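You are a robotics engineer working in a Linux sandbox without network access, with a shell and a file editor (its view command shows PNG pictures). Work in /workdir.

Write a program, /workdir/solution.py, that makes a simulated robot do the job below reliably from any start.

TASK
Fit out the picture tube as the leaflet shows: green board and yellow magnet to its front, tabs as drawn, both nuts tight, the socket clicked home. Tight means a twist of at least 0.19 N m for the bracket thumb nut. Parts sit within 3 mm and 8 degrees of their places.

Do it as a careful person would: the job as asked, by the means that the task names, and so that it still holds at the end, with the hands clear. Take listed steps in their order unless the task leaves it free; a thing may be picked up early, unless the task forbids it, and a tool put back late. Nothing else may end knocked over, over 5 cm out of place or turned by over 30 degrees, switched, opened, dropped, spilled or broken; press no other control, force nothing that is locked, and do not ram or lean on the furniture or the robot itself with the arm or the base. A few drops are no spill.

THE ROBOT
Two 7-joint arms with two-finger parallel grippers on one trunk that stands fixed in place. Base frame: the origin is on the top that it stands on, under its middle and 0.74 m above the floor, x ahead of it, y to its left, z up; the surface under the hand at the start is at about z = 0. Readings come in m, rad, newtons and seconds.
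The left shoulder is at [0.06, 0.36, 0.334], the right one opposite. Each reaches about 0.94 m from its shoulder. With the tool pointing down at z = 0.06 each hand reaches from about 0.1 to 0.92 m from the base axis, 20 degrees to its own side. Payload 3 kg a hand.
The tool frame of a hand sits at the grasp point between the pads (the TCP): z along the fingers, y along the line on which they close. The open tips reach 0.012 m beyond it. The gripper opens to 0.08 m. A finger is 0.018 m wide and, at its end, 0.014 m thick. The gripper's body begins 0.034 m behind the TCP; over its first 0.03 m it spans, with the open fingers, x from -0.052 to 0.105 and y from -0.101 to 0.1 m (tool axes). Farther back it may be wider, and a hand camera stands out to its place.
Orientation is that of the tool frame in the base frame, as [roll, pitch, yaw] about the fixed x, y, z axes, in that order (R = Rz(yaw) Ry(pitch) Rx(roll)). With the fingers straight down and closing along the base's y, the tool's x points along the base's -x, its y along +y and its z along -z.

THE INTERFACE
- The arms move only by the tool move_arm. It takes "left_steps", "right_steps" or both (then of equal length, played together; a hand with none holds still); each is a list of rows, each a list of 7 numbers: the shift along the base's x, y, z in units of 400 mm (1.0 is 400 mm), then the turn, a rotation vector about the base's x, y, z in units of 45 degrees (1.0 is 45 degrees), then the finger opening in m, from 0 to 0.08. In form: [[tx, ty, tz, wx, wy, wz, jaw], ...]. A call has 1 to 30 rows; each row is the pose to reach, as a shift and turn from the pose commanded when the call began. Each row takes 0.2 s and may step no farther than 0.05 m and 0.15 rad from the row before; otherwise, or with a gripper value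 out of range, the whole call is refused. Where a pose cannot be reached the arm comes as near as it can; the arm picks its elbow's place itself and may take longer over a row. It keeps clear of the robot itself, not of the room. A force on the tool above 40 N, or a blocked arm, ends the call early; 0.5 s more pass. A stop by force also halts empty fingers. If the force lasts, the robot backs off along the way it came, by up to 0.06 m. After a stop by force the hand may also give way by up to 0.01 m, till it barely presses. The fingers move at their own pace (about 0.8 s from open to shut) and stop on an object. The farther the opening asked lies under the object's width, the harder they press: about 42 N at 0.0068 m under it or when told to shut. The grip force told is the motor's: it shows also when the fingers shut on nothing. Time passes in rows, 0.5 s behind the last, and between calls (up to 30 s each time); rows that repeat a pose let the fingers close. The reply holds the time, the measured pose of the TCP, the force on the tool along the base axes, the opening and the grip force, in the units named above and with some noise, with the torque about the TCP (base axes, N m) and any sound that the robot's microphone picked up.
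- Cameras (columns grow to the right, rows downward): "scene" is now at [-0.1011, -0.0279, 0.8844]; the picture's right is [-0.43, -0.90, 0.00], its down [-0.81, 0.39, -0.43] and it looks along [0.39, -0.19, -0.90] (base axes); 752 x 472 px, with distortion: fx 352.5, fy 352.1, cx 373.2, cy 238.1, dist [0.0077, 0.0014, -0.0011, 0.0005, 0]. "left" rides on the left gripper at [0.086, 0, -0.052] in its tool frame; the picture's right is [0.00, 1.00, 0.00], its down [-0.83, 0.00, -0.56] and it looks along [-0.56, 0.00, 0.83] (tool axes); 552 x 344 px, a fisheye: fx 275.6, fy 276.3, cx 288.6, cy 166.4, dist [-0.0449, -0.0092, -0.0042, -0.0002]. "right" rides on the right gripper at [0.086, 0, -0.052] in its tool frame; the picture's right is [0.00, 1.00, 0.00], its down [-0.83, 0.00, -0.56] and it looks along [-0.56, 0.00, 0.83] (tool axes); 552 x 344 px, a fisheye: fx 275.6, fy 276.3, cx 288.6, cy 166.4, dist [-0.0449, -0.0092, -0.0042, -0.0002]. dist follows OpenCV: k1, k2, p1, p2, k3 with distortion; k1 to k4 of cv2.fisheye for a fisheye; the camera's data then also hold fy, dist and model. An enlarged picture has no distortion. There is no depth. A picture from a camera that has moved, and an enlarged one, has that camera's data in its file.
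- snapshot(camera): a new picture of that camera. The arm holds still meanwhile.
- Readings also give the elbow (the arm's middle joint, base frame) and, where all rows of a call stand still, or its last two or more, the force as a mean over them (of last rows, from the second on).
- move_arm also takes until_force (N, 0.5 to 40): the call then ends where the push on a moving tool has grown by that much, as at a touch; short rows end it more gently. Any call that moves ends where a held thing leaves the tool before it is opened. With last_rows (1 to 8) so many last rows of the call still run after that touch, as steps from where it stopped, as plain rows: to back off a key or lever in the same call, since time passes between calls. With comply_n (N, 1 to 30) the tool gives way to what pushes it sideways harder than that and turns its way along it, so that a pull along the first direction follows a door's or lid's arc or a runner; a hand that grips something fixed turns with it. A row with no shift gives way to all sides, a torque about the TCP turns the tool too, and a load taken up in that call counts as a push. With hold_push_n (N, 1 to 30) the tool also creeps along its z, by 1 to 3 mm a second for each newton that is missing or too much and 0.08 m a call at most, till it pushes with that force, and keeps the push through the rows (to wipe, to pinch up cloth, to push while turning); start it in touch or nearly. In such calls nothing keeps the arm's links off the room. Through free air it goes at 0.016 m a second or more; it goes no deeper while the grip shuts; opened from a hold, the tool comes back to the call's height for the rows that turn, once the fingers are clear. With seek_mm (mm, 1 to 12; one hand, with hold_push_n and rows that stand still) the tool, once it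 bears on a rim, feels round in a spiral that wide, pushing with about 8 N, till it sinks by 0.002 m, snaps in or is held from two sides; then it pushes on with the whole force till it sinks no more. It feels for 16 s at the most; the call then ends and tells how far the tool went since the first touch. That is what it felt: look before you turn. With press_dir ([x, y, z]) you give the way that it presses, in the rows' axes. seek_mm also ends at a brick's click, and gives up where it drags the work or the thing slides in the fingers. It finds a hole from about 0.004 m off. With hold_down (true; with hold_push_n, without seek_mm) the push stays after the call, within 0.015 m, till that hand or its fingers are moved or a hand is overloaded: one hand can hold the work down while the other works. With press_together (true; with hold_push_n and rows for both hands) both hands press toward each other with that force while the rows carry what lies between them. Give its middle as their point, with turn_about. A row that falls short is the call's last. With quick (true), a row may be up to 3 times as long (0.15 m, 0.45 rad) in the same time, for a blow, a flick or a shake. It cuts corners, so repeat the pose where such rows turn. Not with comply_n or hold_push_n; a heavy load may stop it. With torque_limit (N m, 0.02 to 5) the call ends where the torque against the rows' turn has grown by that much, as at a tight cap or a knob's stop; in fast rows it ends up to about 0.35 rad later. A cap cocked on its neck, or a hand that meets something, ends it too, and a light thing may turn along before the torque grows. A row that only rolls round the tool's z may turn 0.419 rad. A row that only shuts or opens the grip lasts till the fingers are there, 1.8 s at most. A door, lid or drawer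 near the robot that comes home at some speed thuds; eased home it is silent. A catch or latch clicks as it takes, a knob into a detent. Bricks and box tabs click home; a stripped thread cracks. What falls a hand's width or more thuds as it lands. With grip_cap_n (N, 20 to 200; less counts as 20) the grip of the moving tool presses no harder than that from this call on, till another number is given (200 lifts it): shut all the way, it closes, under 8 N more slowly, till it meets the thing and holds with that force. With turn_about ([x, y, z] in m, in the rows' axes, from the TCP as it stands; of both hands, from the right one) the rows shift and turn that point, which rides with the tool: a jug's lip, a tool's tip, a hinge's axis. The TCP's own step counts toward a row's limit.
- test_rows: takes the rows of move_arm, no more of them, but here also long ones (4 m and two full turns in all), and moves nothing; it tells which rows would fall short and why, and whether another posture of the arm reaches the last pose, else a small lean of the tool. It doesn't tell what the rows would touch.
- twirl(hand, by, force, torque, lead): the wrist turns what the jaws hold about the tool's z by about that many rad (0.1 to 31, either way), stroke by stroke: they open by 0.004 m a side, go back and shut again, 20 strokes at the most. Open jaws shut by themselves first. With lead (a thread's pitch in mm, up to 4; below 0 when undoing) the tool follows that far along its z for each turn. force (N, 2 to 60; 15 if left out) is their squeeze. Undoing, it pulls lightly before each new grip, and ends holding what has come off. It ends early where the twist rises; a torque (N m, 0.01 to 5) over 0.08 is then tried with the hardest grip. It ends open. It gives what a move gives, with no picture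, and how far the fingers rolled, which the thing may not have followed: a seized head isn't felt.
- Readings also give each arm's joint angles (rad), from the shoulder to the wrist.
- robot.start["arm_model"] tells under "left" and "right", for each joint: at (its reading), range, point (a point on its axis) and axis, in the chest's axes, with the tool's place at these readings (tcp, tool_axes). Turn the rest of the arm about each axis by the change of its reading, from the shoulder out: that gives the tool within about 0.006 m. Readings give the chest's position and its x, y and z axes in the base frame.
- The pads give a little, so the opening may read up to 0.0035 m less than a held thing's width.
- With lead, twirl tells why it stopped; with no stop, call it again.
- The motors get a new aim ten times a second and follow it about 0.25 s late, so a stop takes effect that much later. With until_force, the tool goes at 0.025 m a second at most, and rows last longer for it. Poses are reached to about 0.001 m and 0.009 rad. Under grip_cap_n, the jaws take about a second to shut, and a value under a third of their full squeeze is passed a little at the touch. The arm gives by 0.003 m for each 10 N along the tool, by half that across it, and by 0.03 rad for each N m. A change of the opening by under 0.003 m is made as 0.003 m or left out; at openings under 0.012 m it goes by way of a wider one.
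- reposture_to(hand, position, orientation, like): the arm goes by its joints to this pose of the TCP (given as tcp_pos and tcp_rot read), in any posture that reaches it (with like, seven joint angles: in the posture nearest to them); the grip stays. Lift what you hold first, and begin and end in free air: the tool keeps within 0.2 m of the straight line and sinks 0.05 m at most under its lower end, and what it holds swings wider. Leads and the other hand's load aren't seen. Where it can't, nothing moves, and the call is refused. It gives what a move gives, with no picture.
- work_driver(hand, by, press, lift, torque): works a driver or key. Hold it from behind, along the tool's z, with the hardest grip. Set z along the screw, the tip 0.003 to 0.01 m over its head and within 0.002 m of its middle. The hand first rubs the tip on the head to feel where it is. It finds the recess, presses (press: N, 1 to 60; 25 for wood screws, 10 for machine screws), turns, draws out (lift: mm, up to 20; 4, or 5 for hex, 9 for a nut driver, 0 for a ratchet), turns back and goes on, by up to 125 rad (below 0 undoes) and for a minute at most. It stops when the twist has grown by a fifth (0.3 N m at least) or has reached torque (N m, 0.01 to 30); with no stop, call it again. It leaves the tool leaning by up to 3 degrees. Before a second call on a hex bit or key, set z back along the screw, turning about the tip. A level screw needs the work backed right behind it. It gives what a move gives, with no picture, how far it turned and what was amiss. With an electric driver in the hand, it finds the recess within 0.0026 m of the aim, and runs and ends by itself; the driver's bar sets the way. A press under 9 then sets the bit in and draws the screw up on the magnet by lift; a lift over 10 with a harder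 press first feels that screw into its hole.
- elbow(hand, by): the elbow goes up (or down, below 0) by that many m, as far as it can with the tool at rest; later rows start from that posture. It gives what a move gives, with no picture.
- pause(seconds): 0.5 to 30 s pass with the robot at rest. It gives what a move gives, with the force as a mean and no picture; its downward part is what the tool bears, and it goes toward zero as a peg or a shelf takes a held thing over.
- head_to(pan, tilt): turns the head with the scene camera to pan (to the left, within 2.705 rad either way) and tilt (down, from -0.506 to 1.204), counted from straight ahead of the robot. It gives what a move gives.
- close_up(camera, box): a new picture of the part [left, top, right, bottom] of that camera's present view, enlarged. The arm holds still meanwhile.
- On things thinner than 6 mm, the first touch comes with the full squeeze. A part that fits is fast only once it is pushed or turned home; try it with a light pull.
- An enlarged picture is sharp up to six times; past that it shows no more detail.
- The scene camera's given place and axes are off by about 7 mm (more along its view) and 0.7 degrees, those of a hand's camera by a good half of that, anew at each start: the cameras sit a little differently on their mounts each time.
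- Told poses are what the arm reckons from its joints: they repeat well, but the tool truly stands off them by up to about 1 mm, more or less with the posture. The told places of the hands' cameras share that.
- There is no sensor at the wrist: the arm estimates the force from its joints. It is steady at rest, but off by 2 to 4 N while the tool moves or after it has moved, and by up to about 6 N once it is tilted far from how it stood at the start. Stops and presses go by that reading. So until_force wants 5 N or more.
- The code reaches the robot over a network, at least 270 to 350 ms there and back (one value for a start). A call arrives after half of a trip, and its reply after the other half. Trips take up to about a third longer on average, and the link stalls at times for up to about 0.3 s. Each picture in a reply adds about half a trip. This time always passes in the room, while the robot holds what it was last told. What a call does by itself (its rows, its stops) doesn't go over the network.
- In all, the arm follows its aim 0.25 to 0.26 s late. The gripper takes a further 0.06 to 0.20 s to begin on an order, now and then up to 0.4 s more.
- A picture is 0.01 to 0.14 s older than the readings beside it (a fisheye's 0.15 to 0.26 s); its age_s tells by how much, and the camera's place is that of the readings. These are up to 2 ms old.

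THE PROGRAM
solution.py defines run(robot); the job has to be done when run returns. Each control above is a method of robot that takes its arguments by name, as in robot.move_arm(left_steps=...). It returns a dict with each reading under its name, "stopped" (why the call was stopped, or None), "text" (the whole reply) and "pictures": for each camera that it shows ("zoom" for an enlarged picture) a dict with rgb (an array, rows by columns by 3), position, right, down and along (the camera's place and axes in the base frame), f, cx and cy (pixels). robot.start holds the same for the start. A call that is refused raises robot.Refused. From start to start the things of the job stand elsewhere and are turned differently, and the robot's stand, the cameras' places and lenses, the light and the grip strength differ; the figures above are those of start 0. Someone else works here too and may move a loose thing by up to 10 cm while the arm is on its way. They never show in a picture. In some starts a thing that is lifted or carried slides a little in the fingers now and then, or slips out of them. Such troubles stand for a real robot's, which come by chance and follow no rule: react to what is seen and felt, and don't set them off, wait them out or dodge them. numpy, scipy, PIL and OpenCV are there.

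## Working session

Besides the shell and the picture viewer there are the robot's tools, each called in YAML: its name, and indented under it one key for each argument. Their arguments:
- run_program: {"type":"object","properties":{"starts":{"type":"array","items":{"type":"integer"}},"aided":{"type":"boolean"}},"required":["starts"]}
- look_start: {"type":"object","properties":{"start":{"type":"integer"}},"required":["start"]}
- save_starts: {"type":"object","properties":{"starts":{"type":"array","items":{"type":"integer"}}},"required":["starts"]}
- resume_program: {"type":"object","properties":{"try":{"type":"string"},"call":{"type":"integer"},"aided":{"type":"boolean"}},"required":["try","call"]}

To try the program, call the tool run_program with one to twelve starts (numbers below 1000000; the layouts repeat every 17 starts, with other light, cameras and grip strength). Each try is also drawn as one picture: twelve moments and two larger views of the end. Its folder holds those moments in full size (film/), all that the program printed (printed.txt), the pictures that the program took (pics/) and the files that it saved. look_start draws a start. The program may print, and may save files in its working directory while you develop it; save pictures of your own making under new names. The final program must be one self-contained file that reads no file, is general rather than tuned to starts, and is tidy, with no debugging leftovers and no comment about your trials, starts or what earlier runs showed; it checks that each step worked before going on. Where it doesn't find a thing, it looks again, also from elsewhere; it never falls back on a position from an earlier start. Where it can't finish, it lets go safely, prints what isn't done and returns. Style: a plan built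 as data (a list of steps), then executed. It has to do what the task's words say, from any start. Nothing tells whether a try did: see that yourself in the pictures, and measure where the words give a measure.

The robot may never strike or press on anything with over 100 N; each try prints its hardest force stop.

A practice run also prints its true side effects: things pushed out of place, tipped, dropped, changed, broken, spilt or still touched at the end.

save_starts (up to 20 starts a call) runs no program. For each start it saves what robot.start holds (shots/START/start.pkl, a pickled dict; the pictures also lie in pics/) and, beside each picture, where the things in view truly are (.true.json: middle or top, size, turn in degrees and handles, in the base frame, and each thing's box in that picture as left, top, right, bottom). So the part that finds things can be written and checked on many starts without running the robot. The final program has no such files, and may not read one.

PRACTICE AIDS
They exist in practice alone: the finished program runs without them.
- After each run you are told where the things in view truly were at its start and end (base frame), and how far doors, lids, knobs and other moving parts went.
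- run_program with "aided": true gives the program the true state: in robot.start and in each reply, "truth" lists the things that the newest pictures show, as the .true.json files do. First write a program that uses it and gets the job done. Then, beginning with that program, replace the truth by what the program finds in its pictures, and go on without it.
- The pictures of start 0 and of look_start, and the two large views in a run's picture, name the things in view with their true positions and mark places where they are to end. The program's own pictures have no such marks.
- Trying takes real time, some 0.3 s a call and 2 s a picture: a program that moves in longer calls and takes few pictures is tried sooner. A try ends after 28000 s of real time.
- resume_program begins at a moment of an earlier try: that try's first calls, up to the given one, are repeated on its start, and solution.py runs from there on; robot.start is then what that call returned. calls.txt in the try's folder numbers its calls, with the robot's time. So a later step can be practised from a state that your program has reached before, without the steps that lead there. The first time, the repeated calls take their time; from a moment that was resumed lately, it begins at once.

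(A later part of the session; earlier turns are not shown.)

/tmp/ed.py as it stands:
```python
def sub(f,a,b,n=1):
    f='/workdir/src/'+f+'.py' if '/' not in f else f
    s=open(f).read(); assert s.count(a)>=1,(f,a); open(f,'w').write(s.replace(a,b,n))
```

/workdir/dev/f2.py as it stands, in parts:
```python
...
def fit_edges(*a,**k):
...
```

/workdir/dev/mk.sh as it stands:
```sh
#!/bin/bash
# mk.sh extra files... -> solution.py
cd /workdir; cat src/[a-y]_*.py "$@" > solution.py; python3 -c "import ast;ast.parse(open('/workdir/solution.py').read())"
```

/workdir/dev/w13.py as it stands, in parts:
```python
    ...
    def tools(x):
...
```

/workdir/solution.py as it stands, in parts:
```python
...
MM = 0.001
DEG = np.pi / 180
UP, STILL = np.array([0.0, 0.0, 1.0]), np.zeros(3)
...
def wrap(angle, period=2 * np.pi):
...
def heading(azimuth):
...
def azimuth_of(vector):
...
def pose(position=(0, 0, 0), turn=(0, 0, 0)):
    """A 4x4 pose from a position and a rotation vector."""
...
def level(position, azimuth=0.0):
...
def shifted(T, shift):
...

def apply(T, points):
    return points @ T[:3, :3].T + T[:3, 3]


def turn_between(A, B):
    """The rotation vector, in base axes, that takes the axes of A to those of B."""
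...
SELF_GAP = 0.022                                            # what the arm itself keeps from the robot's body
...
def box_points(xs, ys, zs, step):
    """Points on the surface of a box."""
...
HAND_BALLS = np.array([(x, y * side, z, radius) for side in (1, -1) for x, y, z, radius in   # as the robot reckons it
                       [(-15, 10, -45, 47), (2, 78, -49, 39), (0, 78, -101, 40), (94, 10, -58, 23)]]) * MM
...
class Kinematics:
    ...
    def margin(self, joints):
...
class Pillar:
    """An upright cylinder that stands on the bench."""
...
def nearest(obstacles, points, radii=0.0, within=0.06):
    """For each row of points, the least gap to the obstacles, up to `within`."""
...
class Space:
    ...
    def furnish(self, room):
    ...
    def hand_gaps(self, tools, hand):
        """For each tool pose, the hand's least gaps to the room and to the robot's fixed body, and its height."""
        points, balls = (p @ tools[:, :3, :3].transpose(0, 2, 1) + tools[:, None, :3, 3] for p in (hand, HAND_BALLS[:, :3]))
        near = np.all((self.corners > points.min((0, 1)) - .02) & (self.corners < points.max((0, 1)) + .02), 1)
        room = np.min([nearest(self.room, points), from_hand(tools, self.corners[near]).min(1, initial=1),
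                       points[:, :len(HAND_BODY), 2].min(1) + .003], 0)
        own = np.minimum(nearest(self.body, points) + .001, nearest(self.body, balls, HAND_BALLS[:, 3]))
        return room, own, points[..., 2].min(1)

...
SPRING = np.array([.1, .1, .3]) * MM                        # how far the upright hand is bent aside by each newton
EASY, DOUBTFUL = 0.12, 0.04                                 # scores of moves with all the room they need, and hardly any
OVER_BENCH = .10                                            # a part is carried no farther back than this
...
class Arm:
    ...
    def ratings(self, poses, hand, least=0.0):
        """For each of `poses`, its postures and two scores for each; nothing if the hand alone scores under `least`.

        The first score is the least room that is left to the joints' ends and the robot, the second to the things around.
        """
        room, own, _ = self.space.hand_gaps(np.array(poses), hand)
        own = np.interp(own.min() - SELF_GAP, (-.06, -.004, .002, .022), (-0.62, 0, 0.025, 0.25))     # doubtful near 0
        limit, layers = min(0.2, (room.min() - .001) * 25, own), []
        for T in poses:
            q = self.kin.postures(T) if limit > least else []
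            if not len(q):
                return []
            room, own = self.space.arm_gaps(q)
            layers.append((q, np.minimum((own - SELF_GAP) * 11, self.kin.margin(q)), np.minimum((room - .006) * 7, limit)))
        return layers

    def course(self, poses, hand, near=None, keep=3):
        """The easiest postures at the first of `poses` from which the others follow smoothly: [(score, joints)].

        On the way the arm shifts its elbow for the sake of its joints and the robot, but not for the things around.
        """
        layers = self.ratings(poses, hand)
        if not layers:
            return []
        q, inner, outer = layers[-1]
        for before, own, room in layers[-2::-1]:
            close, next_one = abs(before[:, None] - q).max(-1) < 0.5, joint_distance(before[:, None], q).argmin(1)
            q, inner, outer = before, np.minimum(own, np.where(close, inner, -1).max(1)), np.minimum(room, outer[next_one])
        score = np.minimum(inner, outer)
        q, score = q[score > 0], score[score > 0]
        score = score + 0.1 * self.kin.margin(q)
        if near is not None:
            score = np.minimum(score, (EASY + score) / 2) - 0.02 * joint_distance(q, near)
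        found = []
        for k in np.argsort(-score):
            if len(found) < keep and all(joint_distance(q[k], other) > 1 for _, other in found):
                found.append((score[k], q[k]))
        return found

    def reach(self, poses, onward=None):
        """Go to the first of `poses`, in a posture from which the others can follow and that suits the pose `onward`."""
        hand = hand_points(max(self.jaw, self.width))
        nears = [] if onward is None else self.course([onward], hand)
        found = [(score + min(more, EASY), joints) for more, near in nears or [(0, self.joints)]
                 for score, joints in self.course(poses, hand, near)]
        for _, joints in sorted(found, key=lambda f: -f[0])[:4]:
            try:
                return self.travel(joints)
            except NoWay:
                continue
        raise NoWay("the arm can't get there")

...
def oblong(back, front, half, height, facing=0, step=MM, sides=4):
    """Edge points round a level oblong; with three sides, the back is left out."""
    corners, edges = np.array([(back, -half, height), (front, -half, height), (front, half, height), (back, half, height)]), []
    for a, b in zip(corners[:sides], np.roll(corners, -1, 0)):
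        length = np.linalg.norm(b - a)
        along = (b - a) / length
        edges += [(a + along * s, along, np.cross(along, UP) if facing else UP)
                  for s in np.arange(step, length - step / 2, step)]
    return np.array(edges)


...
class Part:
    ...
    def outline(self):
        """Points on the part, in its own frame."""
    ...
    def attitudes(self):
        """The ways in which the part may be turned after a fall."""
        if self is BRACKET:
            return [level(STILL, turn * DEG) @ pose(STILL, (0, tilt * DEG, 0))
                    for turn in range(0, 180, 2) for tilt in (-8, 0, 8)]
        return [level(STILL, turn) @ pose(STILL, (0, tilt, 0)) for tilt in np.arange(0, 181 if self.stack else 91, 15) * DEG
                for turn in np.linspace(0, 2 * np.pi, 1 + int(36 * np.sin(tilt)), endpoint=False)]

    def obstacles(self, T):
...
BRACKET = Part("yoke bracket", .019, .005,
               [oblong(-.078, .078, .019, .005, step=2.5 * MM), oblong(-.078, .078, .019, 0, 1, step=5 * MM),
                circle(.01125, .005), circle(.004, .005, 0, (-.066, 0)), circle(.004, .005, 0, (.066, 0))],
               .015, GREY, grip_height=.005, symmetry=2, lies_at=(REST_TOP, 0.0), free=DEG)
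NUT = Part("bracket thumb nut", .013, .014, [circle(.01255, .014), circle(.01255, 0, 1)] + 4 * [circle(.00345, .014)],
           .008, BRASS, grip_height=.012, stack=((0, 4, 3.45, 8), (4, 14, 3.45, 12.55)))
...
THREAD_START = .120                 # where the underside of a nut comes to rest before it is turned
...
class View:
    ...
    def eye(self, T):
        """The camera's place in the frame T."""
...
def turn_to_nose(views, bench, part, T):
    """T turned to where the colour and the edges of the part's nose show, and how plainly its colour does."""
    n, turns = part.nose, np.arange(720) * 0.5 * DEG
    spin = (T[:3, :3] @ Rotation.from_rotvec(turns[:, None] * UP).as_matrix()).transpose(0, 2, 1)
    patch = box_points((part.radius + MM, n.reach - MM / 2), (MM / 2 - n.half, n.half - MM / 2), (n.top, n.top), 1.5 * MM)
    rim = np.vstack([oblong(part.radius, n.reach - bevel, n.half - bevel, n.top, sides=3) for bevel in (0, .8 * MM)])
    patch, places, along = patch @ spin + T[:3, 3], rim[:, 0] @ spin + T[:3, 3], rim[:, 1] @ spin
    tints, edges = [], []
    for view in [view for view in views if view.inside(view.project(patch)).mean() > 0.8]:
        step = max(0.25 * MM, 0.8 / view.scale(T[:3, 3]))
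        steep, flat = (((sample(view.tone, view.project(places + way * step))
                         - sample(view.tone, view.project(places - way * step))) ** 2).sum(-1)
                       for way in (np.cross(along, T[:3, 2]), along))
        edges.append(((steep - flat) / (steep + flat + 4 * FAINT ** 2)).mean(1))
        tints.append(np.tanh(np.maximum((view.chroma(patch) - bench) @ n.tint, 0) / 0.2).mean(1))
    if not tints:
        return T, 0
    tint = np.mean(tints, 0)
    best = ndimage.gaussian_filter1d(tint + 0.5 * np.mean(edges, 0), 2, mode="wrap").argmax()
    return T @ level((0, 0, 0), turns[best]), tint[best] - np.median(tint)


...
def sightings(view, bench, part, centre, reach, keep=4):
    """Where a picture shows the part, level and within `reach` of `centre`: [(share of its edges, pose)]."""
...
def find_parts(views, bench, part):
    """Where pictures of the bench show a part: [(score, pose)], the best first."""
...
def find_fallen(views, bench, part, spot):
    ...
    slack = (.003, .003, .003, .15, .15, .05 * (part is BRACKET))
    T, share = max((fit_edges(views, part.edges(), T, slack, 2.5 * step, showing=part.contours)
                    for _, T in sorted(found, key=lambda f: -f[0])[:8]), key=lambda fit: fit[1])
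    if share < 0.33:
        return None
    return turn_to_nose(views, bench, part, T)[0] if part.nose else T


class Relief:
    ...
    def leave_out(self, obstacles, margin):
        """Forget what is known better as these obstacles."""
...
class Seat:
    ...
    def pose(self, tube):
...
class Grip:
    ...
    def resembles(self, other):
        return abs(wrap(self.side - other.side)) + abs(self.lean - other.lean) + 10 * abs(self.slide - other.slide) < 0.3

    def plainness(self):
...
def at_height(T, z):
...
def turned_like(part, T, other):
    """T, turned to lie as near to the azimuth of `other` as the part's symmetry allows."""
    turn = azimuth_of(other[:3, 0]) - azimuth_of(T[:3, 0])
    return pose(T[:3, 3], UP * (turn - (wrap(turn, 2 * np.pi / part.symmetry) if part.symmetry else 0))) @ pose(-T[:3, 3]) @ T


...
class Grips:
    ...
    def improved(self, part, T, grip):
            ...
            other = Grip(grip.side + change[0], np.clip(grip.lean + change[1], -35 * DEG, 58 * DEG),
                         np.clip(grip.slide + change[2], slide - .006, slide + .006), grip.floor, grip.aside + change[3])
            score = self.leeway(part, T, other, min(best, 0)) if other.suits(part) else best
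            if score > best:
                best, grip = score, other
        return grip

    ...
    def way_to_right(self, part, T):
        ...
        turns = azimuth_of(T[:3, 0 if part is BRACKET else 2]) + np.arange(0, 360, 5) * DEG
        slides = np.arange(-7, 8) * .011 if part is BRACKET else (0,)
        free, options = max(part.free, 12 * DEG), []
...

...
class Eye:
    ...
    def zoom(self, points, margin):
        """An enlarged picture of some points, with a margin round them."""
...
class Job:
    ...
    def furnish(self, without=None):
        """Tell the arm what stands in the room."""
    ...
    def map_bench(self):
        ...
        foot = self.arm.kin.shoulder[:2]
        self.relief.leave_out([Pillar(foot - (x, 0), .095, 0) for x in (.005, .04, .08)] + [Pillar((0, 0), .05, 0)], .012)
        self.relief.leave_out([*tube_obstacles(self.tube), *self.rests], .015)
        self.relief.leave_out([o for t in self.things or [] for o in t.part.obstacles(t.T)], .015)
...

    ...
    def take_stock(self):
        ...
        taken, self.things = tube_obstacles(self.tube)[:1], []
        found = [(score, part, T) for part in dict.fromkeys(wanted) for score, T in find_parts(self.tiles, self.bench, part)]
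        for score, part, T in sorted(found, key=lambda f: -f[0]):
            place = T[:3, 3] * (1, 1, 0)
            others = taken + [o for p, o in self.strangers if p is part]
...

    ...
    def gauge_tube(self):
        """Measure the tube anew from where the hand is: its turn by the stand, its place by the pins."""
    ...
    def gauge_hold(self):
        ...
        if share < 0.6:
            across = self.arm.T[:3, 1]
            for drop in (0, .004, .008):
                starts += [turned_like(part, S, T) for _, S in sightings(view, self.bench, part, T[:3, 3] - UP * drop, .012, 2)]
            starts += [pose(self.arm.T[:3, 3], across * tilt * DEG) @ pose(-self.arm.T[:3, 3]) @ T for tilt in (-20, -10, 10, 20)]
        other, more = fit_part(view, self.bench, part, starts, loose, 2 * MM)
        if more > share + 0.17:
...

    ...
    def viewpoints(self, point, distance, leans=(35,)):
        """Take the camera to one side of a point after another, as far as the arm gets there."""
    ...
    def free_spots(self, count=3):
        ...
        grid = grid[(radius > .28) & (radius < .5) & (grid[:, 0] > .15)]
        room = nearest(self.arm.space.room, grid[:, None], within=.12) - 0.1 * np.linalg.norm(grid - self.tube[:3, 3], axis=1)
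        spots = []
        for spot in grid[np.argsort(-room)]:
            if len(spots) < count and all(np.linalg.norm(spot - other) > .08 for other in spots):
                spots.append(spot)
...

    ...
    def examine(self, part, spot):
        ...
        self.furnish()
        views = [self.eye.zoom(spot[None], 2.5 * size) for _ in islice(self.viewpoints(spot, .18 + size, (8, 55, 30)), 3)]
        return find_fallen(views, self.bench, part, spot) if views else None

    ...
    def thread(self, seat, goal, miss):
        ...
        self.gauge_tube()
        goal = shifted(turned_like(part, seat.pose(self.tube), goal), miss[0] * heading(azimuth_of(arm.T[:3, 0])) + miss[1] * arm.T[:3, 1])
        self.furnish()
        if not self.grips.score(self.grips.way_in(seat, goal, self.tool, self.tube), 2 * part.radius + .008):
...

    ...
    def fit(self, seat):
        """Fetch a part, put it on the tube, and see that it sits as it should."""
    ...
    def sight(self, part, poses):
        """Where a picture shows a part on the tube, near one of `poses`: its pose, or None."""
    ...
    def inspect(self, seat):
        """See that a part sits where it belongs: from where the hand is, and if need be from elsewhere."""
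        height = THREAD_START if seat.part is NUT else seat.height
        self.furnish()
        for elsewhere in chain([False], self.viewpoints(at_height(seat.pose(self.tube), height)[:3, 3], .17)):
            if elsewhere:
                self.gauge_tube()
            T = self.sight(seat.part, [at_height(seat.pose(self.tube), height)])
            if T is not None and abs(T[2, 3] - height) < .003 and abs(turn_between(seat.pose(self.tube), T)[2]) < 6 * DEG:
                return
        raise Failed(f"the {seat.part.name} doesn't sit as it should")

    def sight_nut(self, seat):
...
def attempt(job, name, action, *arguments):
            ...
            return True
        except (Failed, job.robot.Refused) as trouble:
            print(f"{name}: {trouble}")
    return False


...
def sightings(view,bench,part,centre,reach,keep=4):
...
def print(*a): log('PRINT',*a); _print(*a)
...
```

```bash
cd /workdir; cp -r src /tmp/src_before_tidy; dev/mk.sh; awk 'length>120{print FILENAME":"FNR": "length}' src/*.py; python3 -m pyflakes solution.py 2>&1 | head; cat dev/f2.py; cat dev/trace.py | head -120
```

```text
src/b_kin.py:191: 124
src/c_arm.py:5: 121
src/c_arm.py:129: 122
src/c_arm.py:139: 123
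src/c_arm.py:153: 123
src/c_arm.py:166: 121
src/d_parts.py:13: 127
src/d_parts.py:131: 124
src/f_scene.py:32: 122
src/g_plan.py:58: 121
src/g_plan.py:99: 126
src/g_plan.py:217: 121
src/i_job.py:84: 122
src/i_job.py:128: 125
src/i_job.py:180: 128
src/i_job.py:181: 130
src/i_job.py:282: 126
src/i_job.py:326: 122
src/i_job.py:411: 139
src/i_job.py:470: 122
python3.13: No module named pyflakes
exec(open('/workdir/dev/stock.py').read())
_f=fit_edges; SH=[]
def fit_edges(*a,**k):
    r=_f(*a,**k); SH.append(r[1]); return r
for run,part,t,views,m in sum([fallen(p) for p in sys.argv[1].split(',')],[]):
    t0=time.time(); SH.clear(); T=find_fallen(views,m['bench'],part,m['spot'])
    if T is None: print(run[-9:],part.name,'NONE',max(SH)); continue
    J=staged('065_'+run.split('_')[1],4); S=load(sorted(glob.glob(run+'/stock*.pkl'))[-1]); J.things=[Thing(PARTS[k],X) for k,X in S['things'] if np.linalg.norm(X[:2,3]-T[:2,3])>.02]; J.tube=S['tube']; J.furnish()
    dev=abs(apply(T - part.settled(T), part.outline())[:, 2]).max(); msg=''
    if dev>.004:
        c=J.grips.way_to_right(part,T); msg='right %.4f'%c.score
        if c.score:
            J.held,J.tool=part,np.linalg.inv(T)@c.start; L=J.place_to_lay()
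            msg+=' lean %.0f on %s left %.0f laid tilt %.0f low %.1f'%(np.degrees(np.arctan2(c.start[2,0],-c.start[2,2])),J.tool[:3,3]*1000,np.degrees(righting_lean(J.tool)[1]),np.degrees(np.arccos(L[2,2])),1000*apply(L,part.outline())[:,2].min())
    print(run[-9:],part.name[-8:],'tilt',t['tilt'],'%.2f/%.0f dev %.1f'%(max(SH),np.degrees(np.arccos(T[2,2])),dev*1000),msg,'%.0fs'%(time.time()-t0),flush=True)

# ---------------------------------------------------------------- development trace
import sys, traceback, functools
META=[]; JOB=[]
def _tr(name,near=None):
    L=JOB[0].robot; c=[t for k,t in L.truth.items() if t['name']==name]
    if near is not None: c.sort(key=lambda t:np.linalg.norm(np.subtract(t['centre'],near)))
    return c[0] if c else None
def _fmt(T): return '(%.1f %.1f %.1f) az %.1f tilt %.1f'%(*(T[:3,3]*1000),azimuth_of(T[:3,0])/DEG,np.arccos(min(1,T[2,2]))/DEG)
def _short(a):
    if isinstance(a,Part): return a.name
    if isinstance(a,list): return '[%d]'%len(a)
    if isinstance(a,Seat): return a.part.name+str(a.post or '')
    if isinstance(a,Thing): return a.part.name+_fmt(a.T)
    if isinstance(a,Choice) and a.grip: return 'score %.3f side %.0f lean %.0f slide %.3f'%(a.score,a.grip.side/DEG,a.grip.lean/DEG,a.grip.slide)
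    if isinstance(a,np.ndarray): return _fmt(a) if a.shape==(4,4) else str(a)
    return str(a)[:60]
def _wrap(name):
    f=getattr(Job,name)
    def g(s,*a,**k):
        log(name,*map(_short,a)); t=time.process_time()
        r=f(s,*a,**k)
        if name in('gauge_tube','calibrate','locate_tube'):
            tr=_tr('picture tube'); log('  -> tube',_fmt(s.tube),'truth',tr and (tr['centre'],tr['yaw']))
        if name=='gauge_hold':
            T=s.arm.T@np.linalg.inv(s.tool); tr=_tr(s.held.name,T[:3,3]); log('  -> held',_fmt(T),'truth',tr and (tr['centre'],tr['yaw'],tr['tilt']))
        if name=='sight':
            tr=_tr(a[0].name,a[1][0][:3,3]); log('  -> seen',r is not None and _fmt(r),'truth',tr and (tr['centre'],tr['yaw'],tr['tilt']))
        if name=='take_stock':
            for th in s.things:
                tr=_tr(th.part.name,th.T[:3,3]); log('  ->',_short(th),'truth',tr and (tr['centre'],tr['yaw']))
            pickle.dump(dict(things=[(t.part.name,t.T) for t in s.things],rests=[(r.centre,np.arctan2(r.sin,r.cos)) for r in s.rests],heights=s.relief.heights,tube=s.tube,mount=s.eye.mount,truth=s.robot.truth),open('stock%d.pkl'%s.rounds,'wb'))
        if name in('take_stock','fetch','locate_tube'): log('  cpu %.0f s'%(time.process_time()-t))
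        return r
    setattr(Job,name,g)
for _n in [n for n,f in vars(Job).items() if callable(f) and n not in('__init__','viewpoints','furnish','underside','check_hold','holds','take_nut') and not isinstance(f,staticmethod)]: _wrap(_n)
PLAN=[(n,getattr(Job,f.__name__),*a) for n,f,*a in PLAN]
_fit=fit_edges
def fit_edges(*a,**k):
    r=_fit(*a,**k); who=sys._getframe(1).f_code.co_name
    if who not in('sightings','find_tube'): log('     fit',who,'share %.2f'%r[1],_fmt(r[0]))
    return r
_sight=sightings
def sightings(view,bench,part,centre,reach,keep=4):
    r=_sight(view,bench,part,centre,reach,keep)
    if reach<.1: log('     sightings',part.name,['%.2f %s'%(s,_fmt(T)) for s,T in r[:2]])
    return r
for _n in('whole','cut'):
    def _mk(f):
        def g(s,*a):
            v=f(s,*a); J=JOB[0]; fr=sys._getframe(1)
            while fr.f_code.co_name in('zoom','g','<listcomp>'): fr=fr.f_back
            META.append(dict(n=J.robot.n+1,who=fr.f_code.co_name,T=J.arm.T,tool=J.tool,held=J.held and J.held.name,tube=J.tube,mount=s.mount,bench=J.bench,width=J.arm.width,fitted=len(J.fitted),truth=dict(J.robot.truth)))
            return v
        return g
    setattr(Eye,_n,_mk(getattr(Eye,_n)))
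_print=print
def print(*a): log('PRINT',*a); _print(*a)
_init=Job.__init__
def _new(s,robot): JOB.append(s); _init(s,robot)
Job.__init__=_new
_attempt=attempt
def attempt(job,name,*a):
    k=[i for i,s in enumerate(PLAN) if s[0]==name and tuple(s[1:])==a]
    if k and job.relief:
        pickle.dump(dict(things=[(t.part.name,t.T) for t in job.things or []],rests=[(r.centre,np.arctan2(r.sin,r.cos)) for r in job.rests],heights=job.relief.heights.astype(np.float16),tube=job.tube,mount=job.eye.mount,bench=job.bench,fitted=len(job.fitted),jaw=job.arm.jaw,call=job.robot.n,truth=job.robot.truth),open('state_%d.pkl'%k[0],'wb'))
        log('STEP',k[0],name,'call',job.robot.n)
    return _attempt(job,name,*a)
_run=run
def run(robot):
    try: _run(Logged(robot))
    except Exception: _print(traceback.format_exc()[-900:]); log(traceback.format_exc())
    pickle.dump(META,open('meta.pkl','wb'))
```

```bash
cd /workdir; cat > /tmp/t1.py <<'EOF'
exec(open('/tmp/ed.py').read())
sub('b_kin','''        points, balls = (p @ tools[:, :3, :3].transpose(0, 2, 1) + tools[:, None, :3, 3] for p in (hand, HAND_BALLS[:, :3]))
''','''        points, balls = (p @ tools[:, :3, :3].transpose(0, 2, 1) + tools[:, None, :3, 3]
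                         for p in (hand, HAND_BALLS[:, :3]))
''')
sub('c_arm','''# scores of moves with all the room they need, and hardly any''','''# scores of moves with all the room needed, and hardly any''')
sub('c_arm','''        The first score is the least room that is left to the joints' ends and the robot, the second to the things around.
''','''        The first score is the least room left to the joints' ends and the robot, the second that to the things around.
''')
sub('c_arm','''            layers.append((q, np.minimum((own - SELF_GAP) * 11, self.kin.margin(q)), np.minimum((room - .006) * 7, limit)))
''','''            inner = np.minimum((own - SELF_GAP) * 11, self.kin.margin(q))
            layers.append((q, inner, np.minimum((room - .006) * 7, limit)))
''')
sub('c_arm','''            q, inner, outer = before, np.minimum(own, np.where(close, inner, -1).max(1)), np.minimum(room, outer[next_one])
''','''            inner = np.minimum(own, np.where(close, inner, -1).max(1))
            q, outer = before, np.minimum(room, outer[next_one])
''')
sub('c_arm','''"""Go to the first of `poses`, in a posture from which the others can follow and that suits the pose `onward`."""''','''"""Go to the first of `poses`, in a posture from which the others follow and that suits the pose `onward`."""''')
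sub('d_parts','''    corners, edges = np.array([(back, -half, height), (front, -half, height), (front, half, height), (back, half, height)]), []
''','''    corners = np.array([(back, -half, height), (front, -half, height), (front, half, height), (back, half, height)])
    edges = []
''')
sub('d_parts','''        return [level(STILL, turn) @ pose(STILL, (0, tilt, 0)) for tilt in np.arange(0, 181 if self.stack else 91, 15) * DEG
''','''        return [level(STILL, turn) @ pose(STILL, (0, tilt, 0))
                for tilt in np.arange(0, 181 if self.stack else 91, 15) * DEG
''')
sub('f_scene','''    patch = box_points((part.radius + MM, n.reach - MM / 2), (MM / 2 - n.half, n.half - MM / 2), (n.top, n.top), 1.5 * MM)
''','''    half = n.half - MM / 2
    patch = box_points((part.radius + MM, n.reach - MM / 2), (-half, half), (n.top, n.top), 1.5 * MM)
''')
sub('g_plan','''        return abs(wrap(self.side - other.side)) + abs(self.lean - other.lean) + 10 * abs(self.slide - other.slide) < 0.3
''','''        turns = abs(wrap(self.side - other.side)) + abs(self.lean - other.lean)
        return turns + 10 * abs(self.slide - other.slide) < 0.3
''')
sub('g_plan','''    return pose(T[:3, 3], UP * (turn - (wrap(turn, 2 * np.pi / part.symmetry) if part.symmetry else 0))) @ pose(-T[:3, 3]) @ T
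''','''    if part.symmetry:
        turn -= wrap(turn, 2 * np.pi / part.symmetry)
    return turned(T, UP * turn, T[:3, 3])
''')
sub('a_head','''def apply(T, points):''','''def turned(T, turn, about):
    return pose(about, turn) @ pose(-about) @ T


def apply(T, points):''')
sub('g_plan','''                         np.clip(grip.slide + change[2], slide - .006, slide + .006), grip.floor, grip.aside + change[3])
''','''                         np.clip(grip.slide + change[2], slide - .006, slide + .006),
                         grip.floor, grip.aside + change[3])
''')
sub('i_job','''        self.relief.leave_out([Pillar(foot - (x, 0), .095, 0) for x in (.005, .04, .08)] + [Pillar((0, 0), .05, 0)], .012)
''','''        robot = [Pillar(foot - (x, 0), .095, 0) for x in (.005, .04, .08)] + [Pillar((0, 0), .05, 0)]
        self.relief.leave_out(robot, .012)
''')
sub('i_job','''        found = [(score, part, T) for part in dict.fromkeys(wanted) for score, T in find_parts(self.tiles, self.bench, part)]
''','''        found = [(score, part, T) for part in dict.fromkeys(wanted)
                 for score, T in find_parts(self.tiles, self.bench, part)]
''')
sub('i_job','''            across = self.arm.T[:3, 1]
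            for drop in (0, .004, .008):
                starts += [turned_like(part, S, T) for _, S in sightings(view, self.bench, part, T[:3, 3] - UP * drop, .012, 2)]
            starts += [pose(self.arm.T[:3, 3], across * tilt * DEG) @ pose(-self.arm.T[:3, 3]) @ T for tilt in (-20, -10, 10, 20)]
''','''            starts += [turned_like(part, S, T) for drop in (0, .004, .008)
                       for _, S in sightings(view, self.bench, part, T[:3, 3] - UP * drop, .012, 2)]
            starts += [turned(T, self.arm.T[:3, 1] * tilt * DEG, self.arm.T[:3, 3]) for tilt in (-20, -10, 10, 20)]
''')
sub('i_job','''        room = nearest(self.arm.space.room, grid[:, None], within=.12) - 0.1 * np.linalg.norm(grid - self.tube[:3, 3], axis=1)
        spots = []
        for spot in grid[np.argsort(-room)]:
''','''        room, spots = nearest(self.arm.space.room, grid[:, None], within=.12), []
        for spot in grid[np.argsort(0.1 * np.linalg.norm(grid - self.tube[:3, 3], axis=1) - room)]:
''')
sub('i_job','''        views = [self.eye.zoom(spot[None], 2.5 * size) for _ in islice(self.viewpoints(spot, .18 + size, (8, 55, 30)), 3)]
''','''        sides = islice(self.viewpoints(spot, .18 + size, leans=(8, 55, 30)), 3)
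        views = [self.eye.zoom(spot[None], 2.5 * size) for _ in sides]
''')
sub('i_job','''        goal = shifted(turned_like(part, seat.pose(self.tube), goal), miss[0] * heading(azimuth_of(arm.T[:3, 0])) + miss[1] * arm.T[:3, 1])
''','''        shift = miss[0] * heading(azimuth_of(arm.T[:3, 0])) + miss[1] * arm.T[:3, 1]
        goal = shifted(turned_like(part, seat.pose(self.tube), goal), shift)
''')
sub('i_job','''        height = THREAD_START if seat.part is NUT else seat.height
        self.furnish()
        for elsewhere in chain([False], self.viewpoints(at_height(seat.pose(self.tube), height)[:3, 3], .17)):
            if elsewhere:
                self.gauge_tube()
            T = self.sight(seat.part, [at_height(seat.pose(self.tube), height)])
            if T is not None and abs(T[2, 3] - height) < .003 and abs(turn_between(seat.pose(self.tube), T)[2]) < 6 * DEG:
                return
''','''        height = THREAD_START if seat.part is NUT else seat.height
        self.furnish()
        for elsewhere in chain([False], self.viewpoints(at_height(seat.pose(self.tube), height)[:3, 3], .17)):
            if elsewhere:
                self.gauge_tube()
            goal = at_height(seat.pose(self.tube), height)
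            T = self.sight(seat.part, [goal])
            if T is not None and abs(T[2, 3] - height) < .003 and abs(turn_between(goal, T)[2]) < 6 * DEG:
                return
''')
# quick fixes
sub('f_scene','''    T, share = max((fit_edges(views, part.edges(), T, slack, 2.5 * step, showing=part.contours)
                    for _, T in sorted(found, key=lambda f: -f[0])[:8]), key=lambda fit: fit[1])
    if share < 0.33:
''','''    fits = [fit_edges(views, part.edges(), T, slack, 2.5 * step, showing=part.contours)
            for _, T in sorted(found, key=lambda f: -f[0])[:8]]
    T, share = max(fits, key=lambda fit: fit[1] + 100 * min(0, apply(fit[0], part.outline())[:, 2].min() + .003))
    if share < 0.33:
''')
sub('g_plan','''slides = np.arange(-7, 8) * .011 if part is BRACKET else (0,)''','''slides = np.linspace(-.072, .072, 15) if part is BRACKET else (0,)''')
EOF
python3 /tmp/t1.py; dev/mk.sh; awk 'length>120{print FILENAME":"FNR": "length}' src/*.py
cat > /tmp/unused.py <<'EOF'
import ast,re,collections
s=open('/workdir/solution.py').read(); t=ast.parse(s)
names=collections.Counter(re.findall(r'[A-Za-z_]\w*',s))
for n in ast.walk(t):
    if isinstance(n,(ast.FunctionDef,ast.ClassDef)) and names[n.name]<2: print('unused def',n.name)
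    if isinstance(n,ast.Name) and isinstance(n.ctx,ast.Store) and names[n.id]<2: print('unused name',n.id)
    if isinstance(n,ast.Attribute) and isinstance(n.ctx,ast.Store) and names[n.attr]<2: print('unused attr',n.attr)
    if isinstance(n,(ast.Import,ast.ImportFrom)):
        for a in n.names:
            if names[a.asname or a.name]<2: print('unused import',a.name)
    if isinstance(n,ast.FunctionDef):
        st={x.id for x in ast.walk(n) if isinstance(x,ast.Name) and isinstance(x.ctx,ast.Store)}|{a.arg for a in n.args.args}
        ld={x.id for x in ast.walk(n) if isinstance(x,ast.Name) and isinstance(x.ctx,ast.Load)}
        if st-ld-{'_','self'}: print('unused local',n.name,st-ld-{'_','self'})
EOF
python3 /tmp/unused.py; OMP_NUM_THREADS=1 timeout 500 python3 dev/f2.py 066,072,073,074 2>&1 | tail -30
```

```text
unused def __str__
start1003 humb nut tilt 0 0.63/1 dev 0.7  5s
start1003  bracket tilt 4 0.77/4 dev 9.4 right 0.0884 lean 5 on [-0.026  0.137  8.814] left 0 laid tilt 2 low 2.7 17s
```

```bash
cd /workdir; grep -n "def fallen" -A16 dev/stock.py; ls runs | tail -30 | tr '\n' ' '
```

```text
57:def fallen(pat='065'):
58-    """close views of fallen parts: [(run, part, truth, views, meta)]"""
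59-    out=[]
60-    for run in sorted(glob.glob('/workdir/runs/%s_*'%pat)):
61-        G={}
62-        for m in metas(run):
63-            if 'part' in m: G.setdefault((m['part'],tuple(m['t']['centre'])),[]).append(m)
64-        for (name,_),ms in G.items(): out.append((run,PARTS[name],ms[0]['t'],[pic(run,m) for m in ms],ms[0]))
65-    return out
064_start1003 064_start1009 064_start1013 064_start1014 064_start1015 064_start1016 064_start1017 064_start36 064_start38 064_start42 064_start47 065_start1001 065_start1003 065_start1013 065_start1014 065_start1015 065_start1017 065_start35 065_start37 065_start43 065_start50 066_start1003 067_start1014 068_start1015 069_start1001 070_start50 071_start1014 072_start1014 073_start1001 074_start50 
```

```bash
cd /workdir; OMP_NUM_THREADS=1 timeout 550 python3 dev/f2.py 067,068,069,070 2>&1 | tail -30; ls runs/072_start1014 runs/073_start1001 | head -40; grep -n "examine\|fit find_fallen" runs/073_start1001/log.txt | head -30
```

```text
start1014 humb nut tilt 0 0.62/1 dev 0.4  5s
start1014 k socket tilt 90 0.47/90 dev 25.6 right 0.0018 lean 45 on [-2.571  0.897 14.077] left 83 laid tilt 84 low -0.0 8s
start1014  bracket tilt 16 0.60/14 dev 10.8 right 0.0446 lean 5 on [-72.233   0.778   8.037] left 0 laid tilt 14 low -0.0 16s
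start1014 ing ring tilt 180 0.46/0 dev 0.8  6s
start1014 ion yoke tilt 0 0.49/1 dev 0.4  15s
start1014 ion ring tilt 0 0.43/3 dev 1.4  4s
start1014 ing ring tilt 0 0.44/2 dev 0.7  5s
start1015 ion yoke tilt 0 0.37/5 dev 3.5  14s
start1015  bracket tilt 5 0.74/5 dev 11.2 right 0.0847 lean 5 on [-0.409 -0.231  7.963] left 0 laid tilt 4 low 3.7 16s
start1015 ion trap tilt 0 0.49/3 dev 2.0  5s
start1001 humb nut tilt 0 0.62/1 dev 0.8  5s
start1001 humb nut tilt 180 0.62/179 dev 15.0 right 0.0004 lean 35 on [ 0.959 -1.212 -2.011] left 121 laid tilt 121 low 0.0 10s
start1001  bracket tilt 8 0.70/8 dev 15.6 right 0.0461 lean 20 on [-29.887  -3.962   7.892] left 0 laid tilt 1 low 5.5 20s
start1001 ion ring tilt 0 0.62/1 dev 1.2  5s
start1001 ing ring tilt 0 0.52/1 dev 1.3  6s
0_start50 humb nut tilt 0 0.60/1 dev 0.4  5s
0_start50  bracket tilt 16 0.77/15 dev 11.3 right 0.0087 lean -10 on [71.557  3.115  8.886] left 0 laid tilt 15 low 0.6 25s
0_start50 ion trap tilt 0 0.49/2 dev 1.4  4s
runs/072_start1014:
calls.txt
film
film.png
log.txt
meta.pkl
pics
printed.txt
solution.py
state_4.pkl
state_5.pkl
state_6.pkl
stock2.pkl
stock3.pkl
stock4.pkl

runs/073_start1001:
calls.txt
film
film.png
log.txt
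meta.pkl
pics
printed.txt
solution.py
state_4.pkl
state_5.pkl
stock2.pkl
286:examine bracket thumb nut [ 0.2827 -0.5605  0.    ]
326:examine bracket thumb nut [ 0.38 -0.04  0.  ]
359:examine bracket thumb nut [ 0.38 -0.04  0.  ]
393:examine bracket thumb nut [ 0.32 -0.22  0.  ]
427:examine bracket thumb nut [ 0.38 -0.04  0.  ]
451:examine bracket thumb nut [ 0.2594 -0.6696  0.    ]
```

```bash
cd /workdir; cat > /tmp/t2.py <<'EOF'
exec(open('/tmp/ed.py').read())
sub('y_plan','''        except (Failed, job.robot.Refused) as trouble:
''','''        except (Failed, job.robot.Refused, ValueError) as trouble:      # the last: pictures that can't be fitted
''')
EOF
python3 /tmp/t2.py; dev/mk.sh; tail -32 solution.py; wc solution.py
```

```text
        ("find the tube", Job.locate_tube),
        ("calibrate the hand's camera", Job.calibrate),
        ("find the parts", Job.locate_parts),
        *[(f"fit the {seat}", Job.fit, seat) for seat in SEATS[:5]],
        *[(f"tighten the {seat}", Job.tighten, seat) for seat in NUTS],
        *[(f"fit the {seat}", Job.fit, seat) for seat in SEATS[5:]],
        ("take the hand clear", Job.withdraw)]
ATTEMPTS = 5


def attempt(job, name, action, *arguments):
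    """Do one step; after trouble, get clear and try again. Tells whether it worked."""
    for tried in range(ATTEMPTS):
        try:
            if tried:
                job.back_off()
            action(job, *arguments)
            return True
        except (Failed, job.robot.Refused, ValueError) as trouble:      # the last: pictures that can't be fitted
            print(f"{name}: {trouble}")
    return False


def run(robot):
    job = Job(robot)
    for k, step in enumerate(PLAN):
        if not attempt(job, *step):
            attempt(job, "let go", Job.back_off)
            attempt(job, *PLAN[-1])
            print("Not done: " + "; ".join(name for name, *_ in PLAN[k:]))
            return
    print("The picture tube is fitted out.")
  2050  13331 105265 solution.py
```

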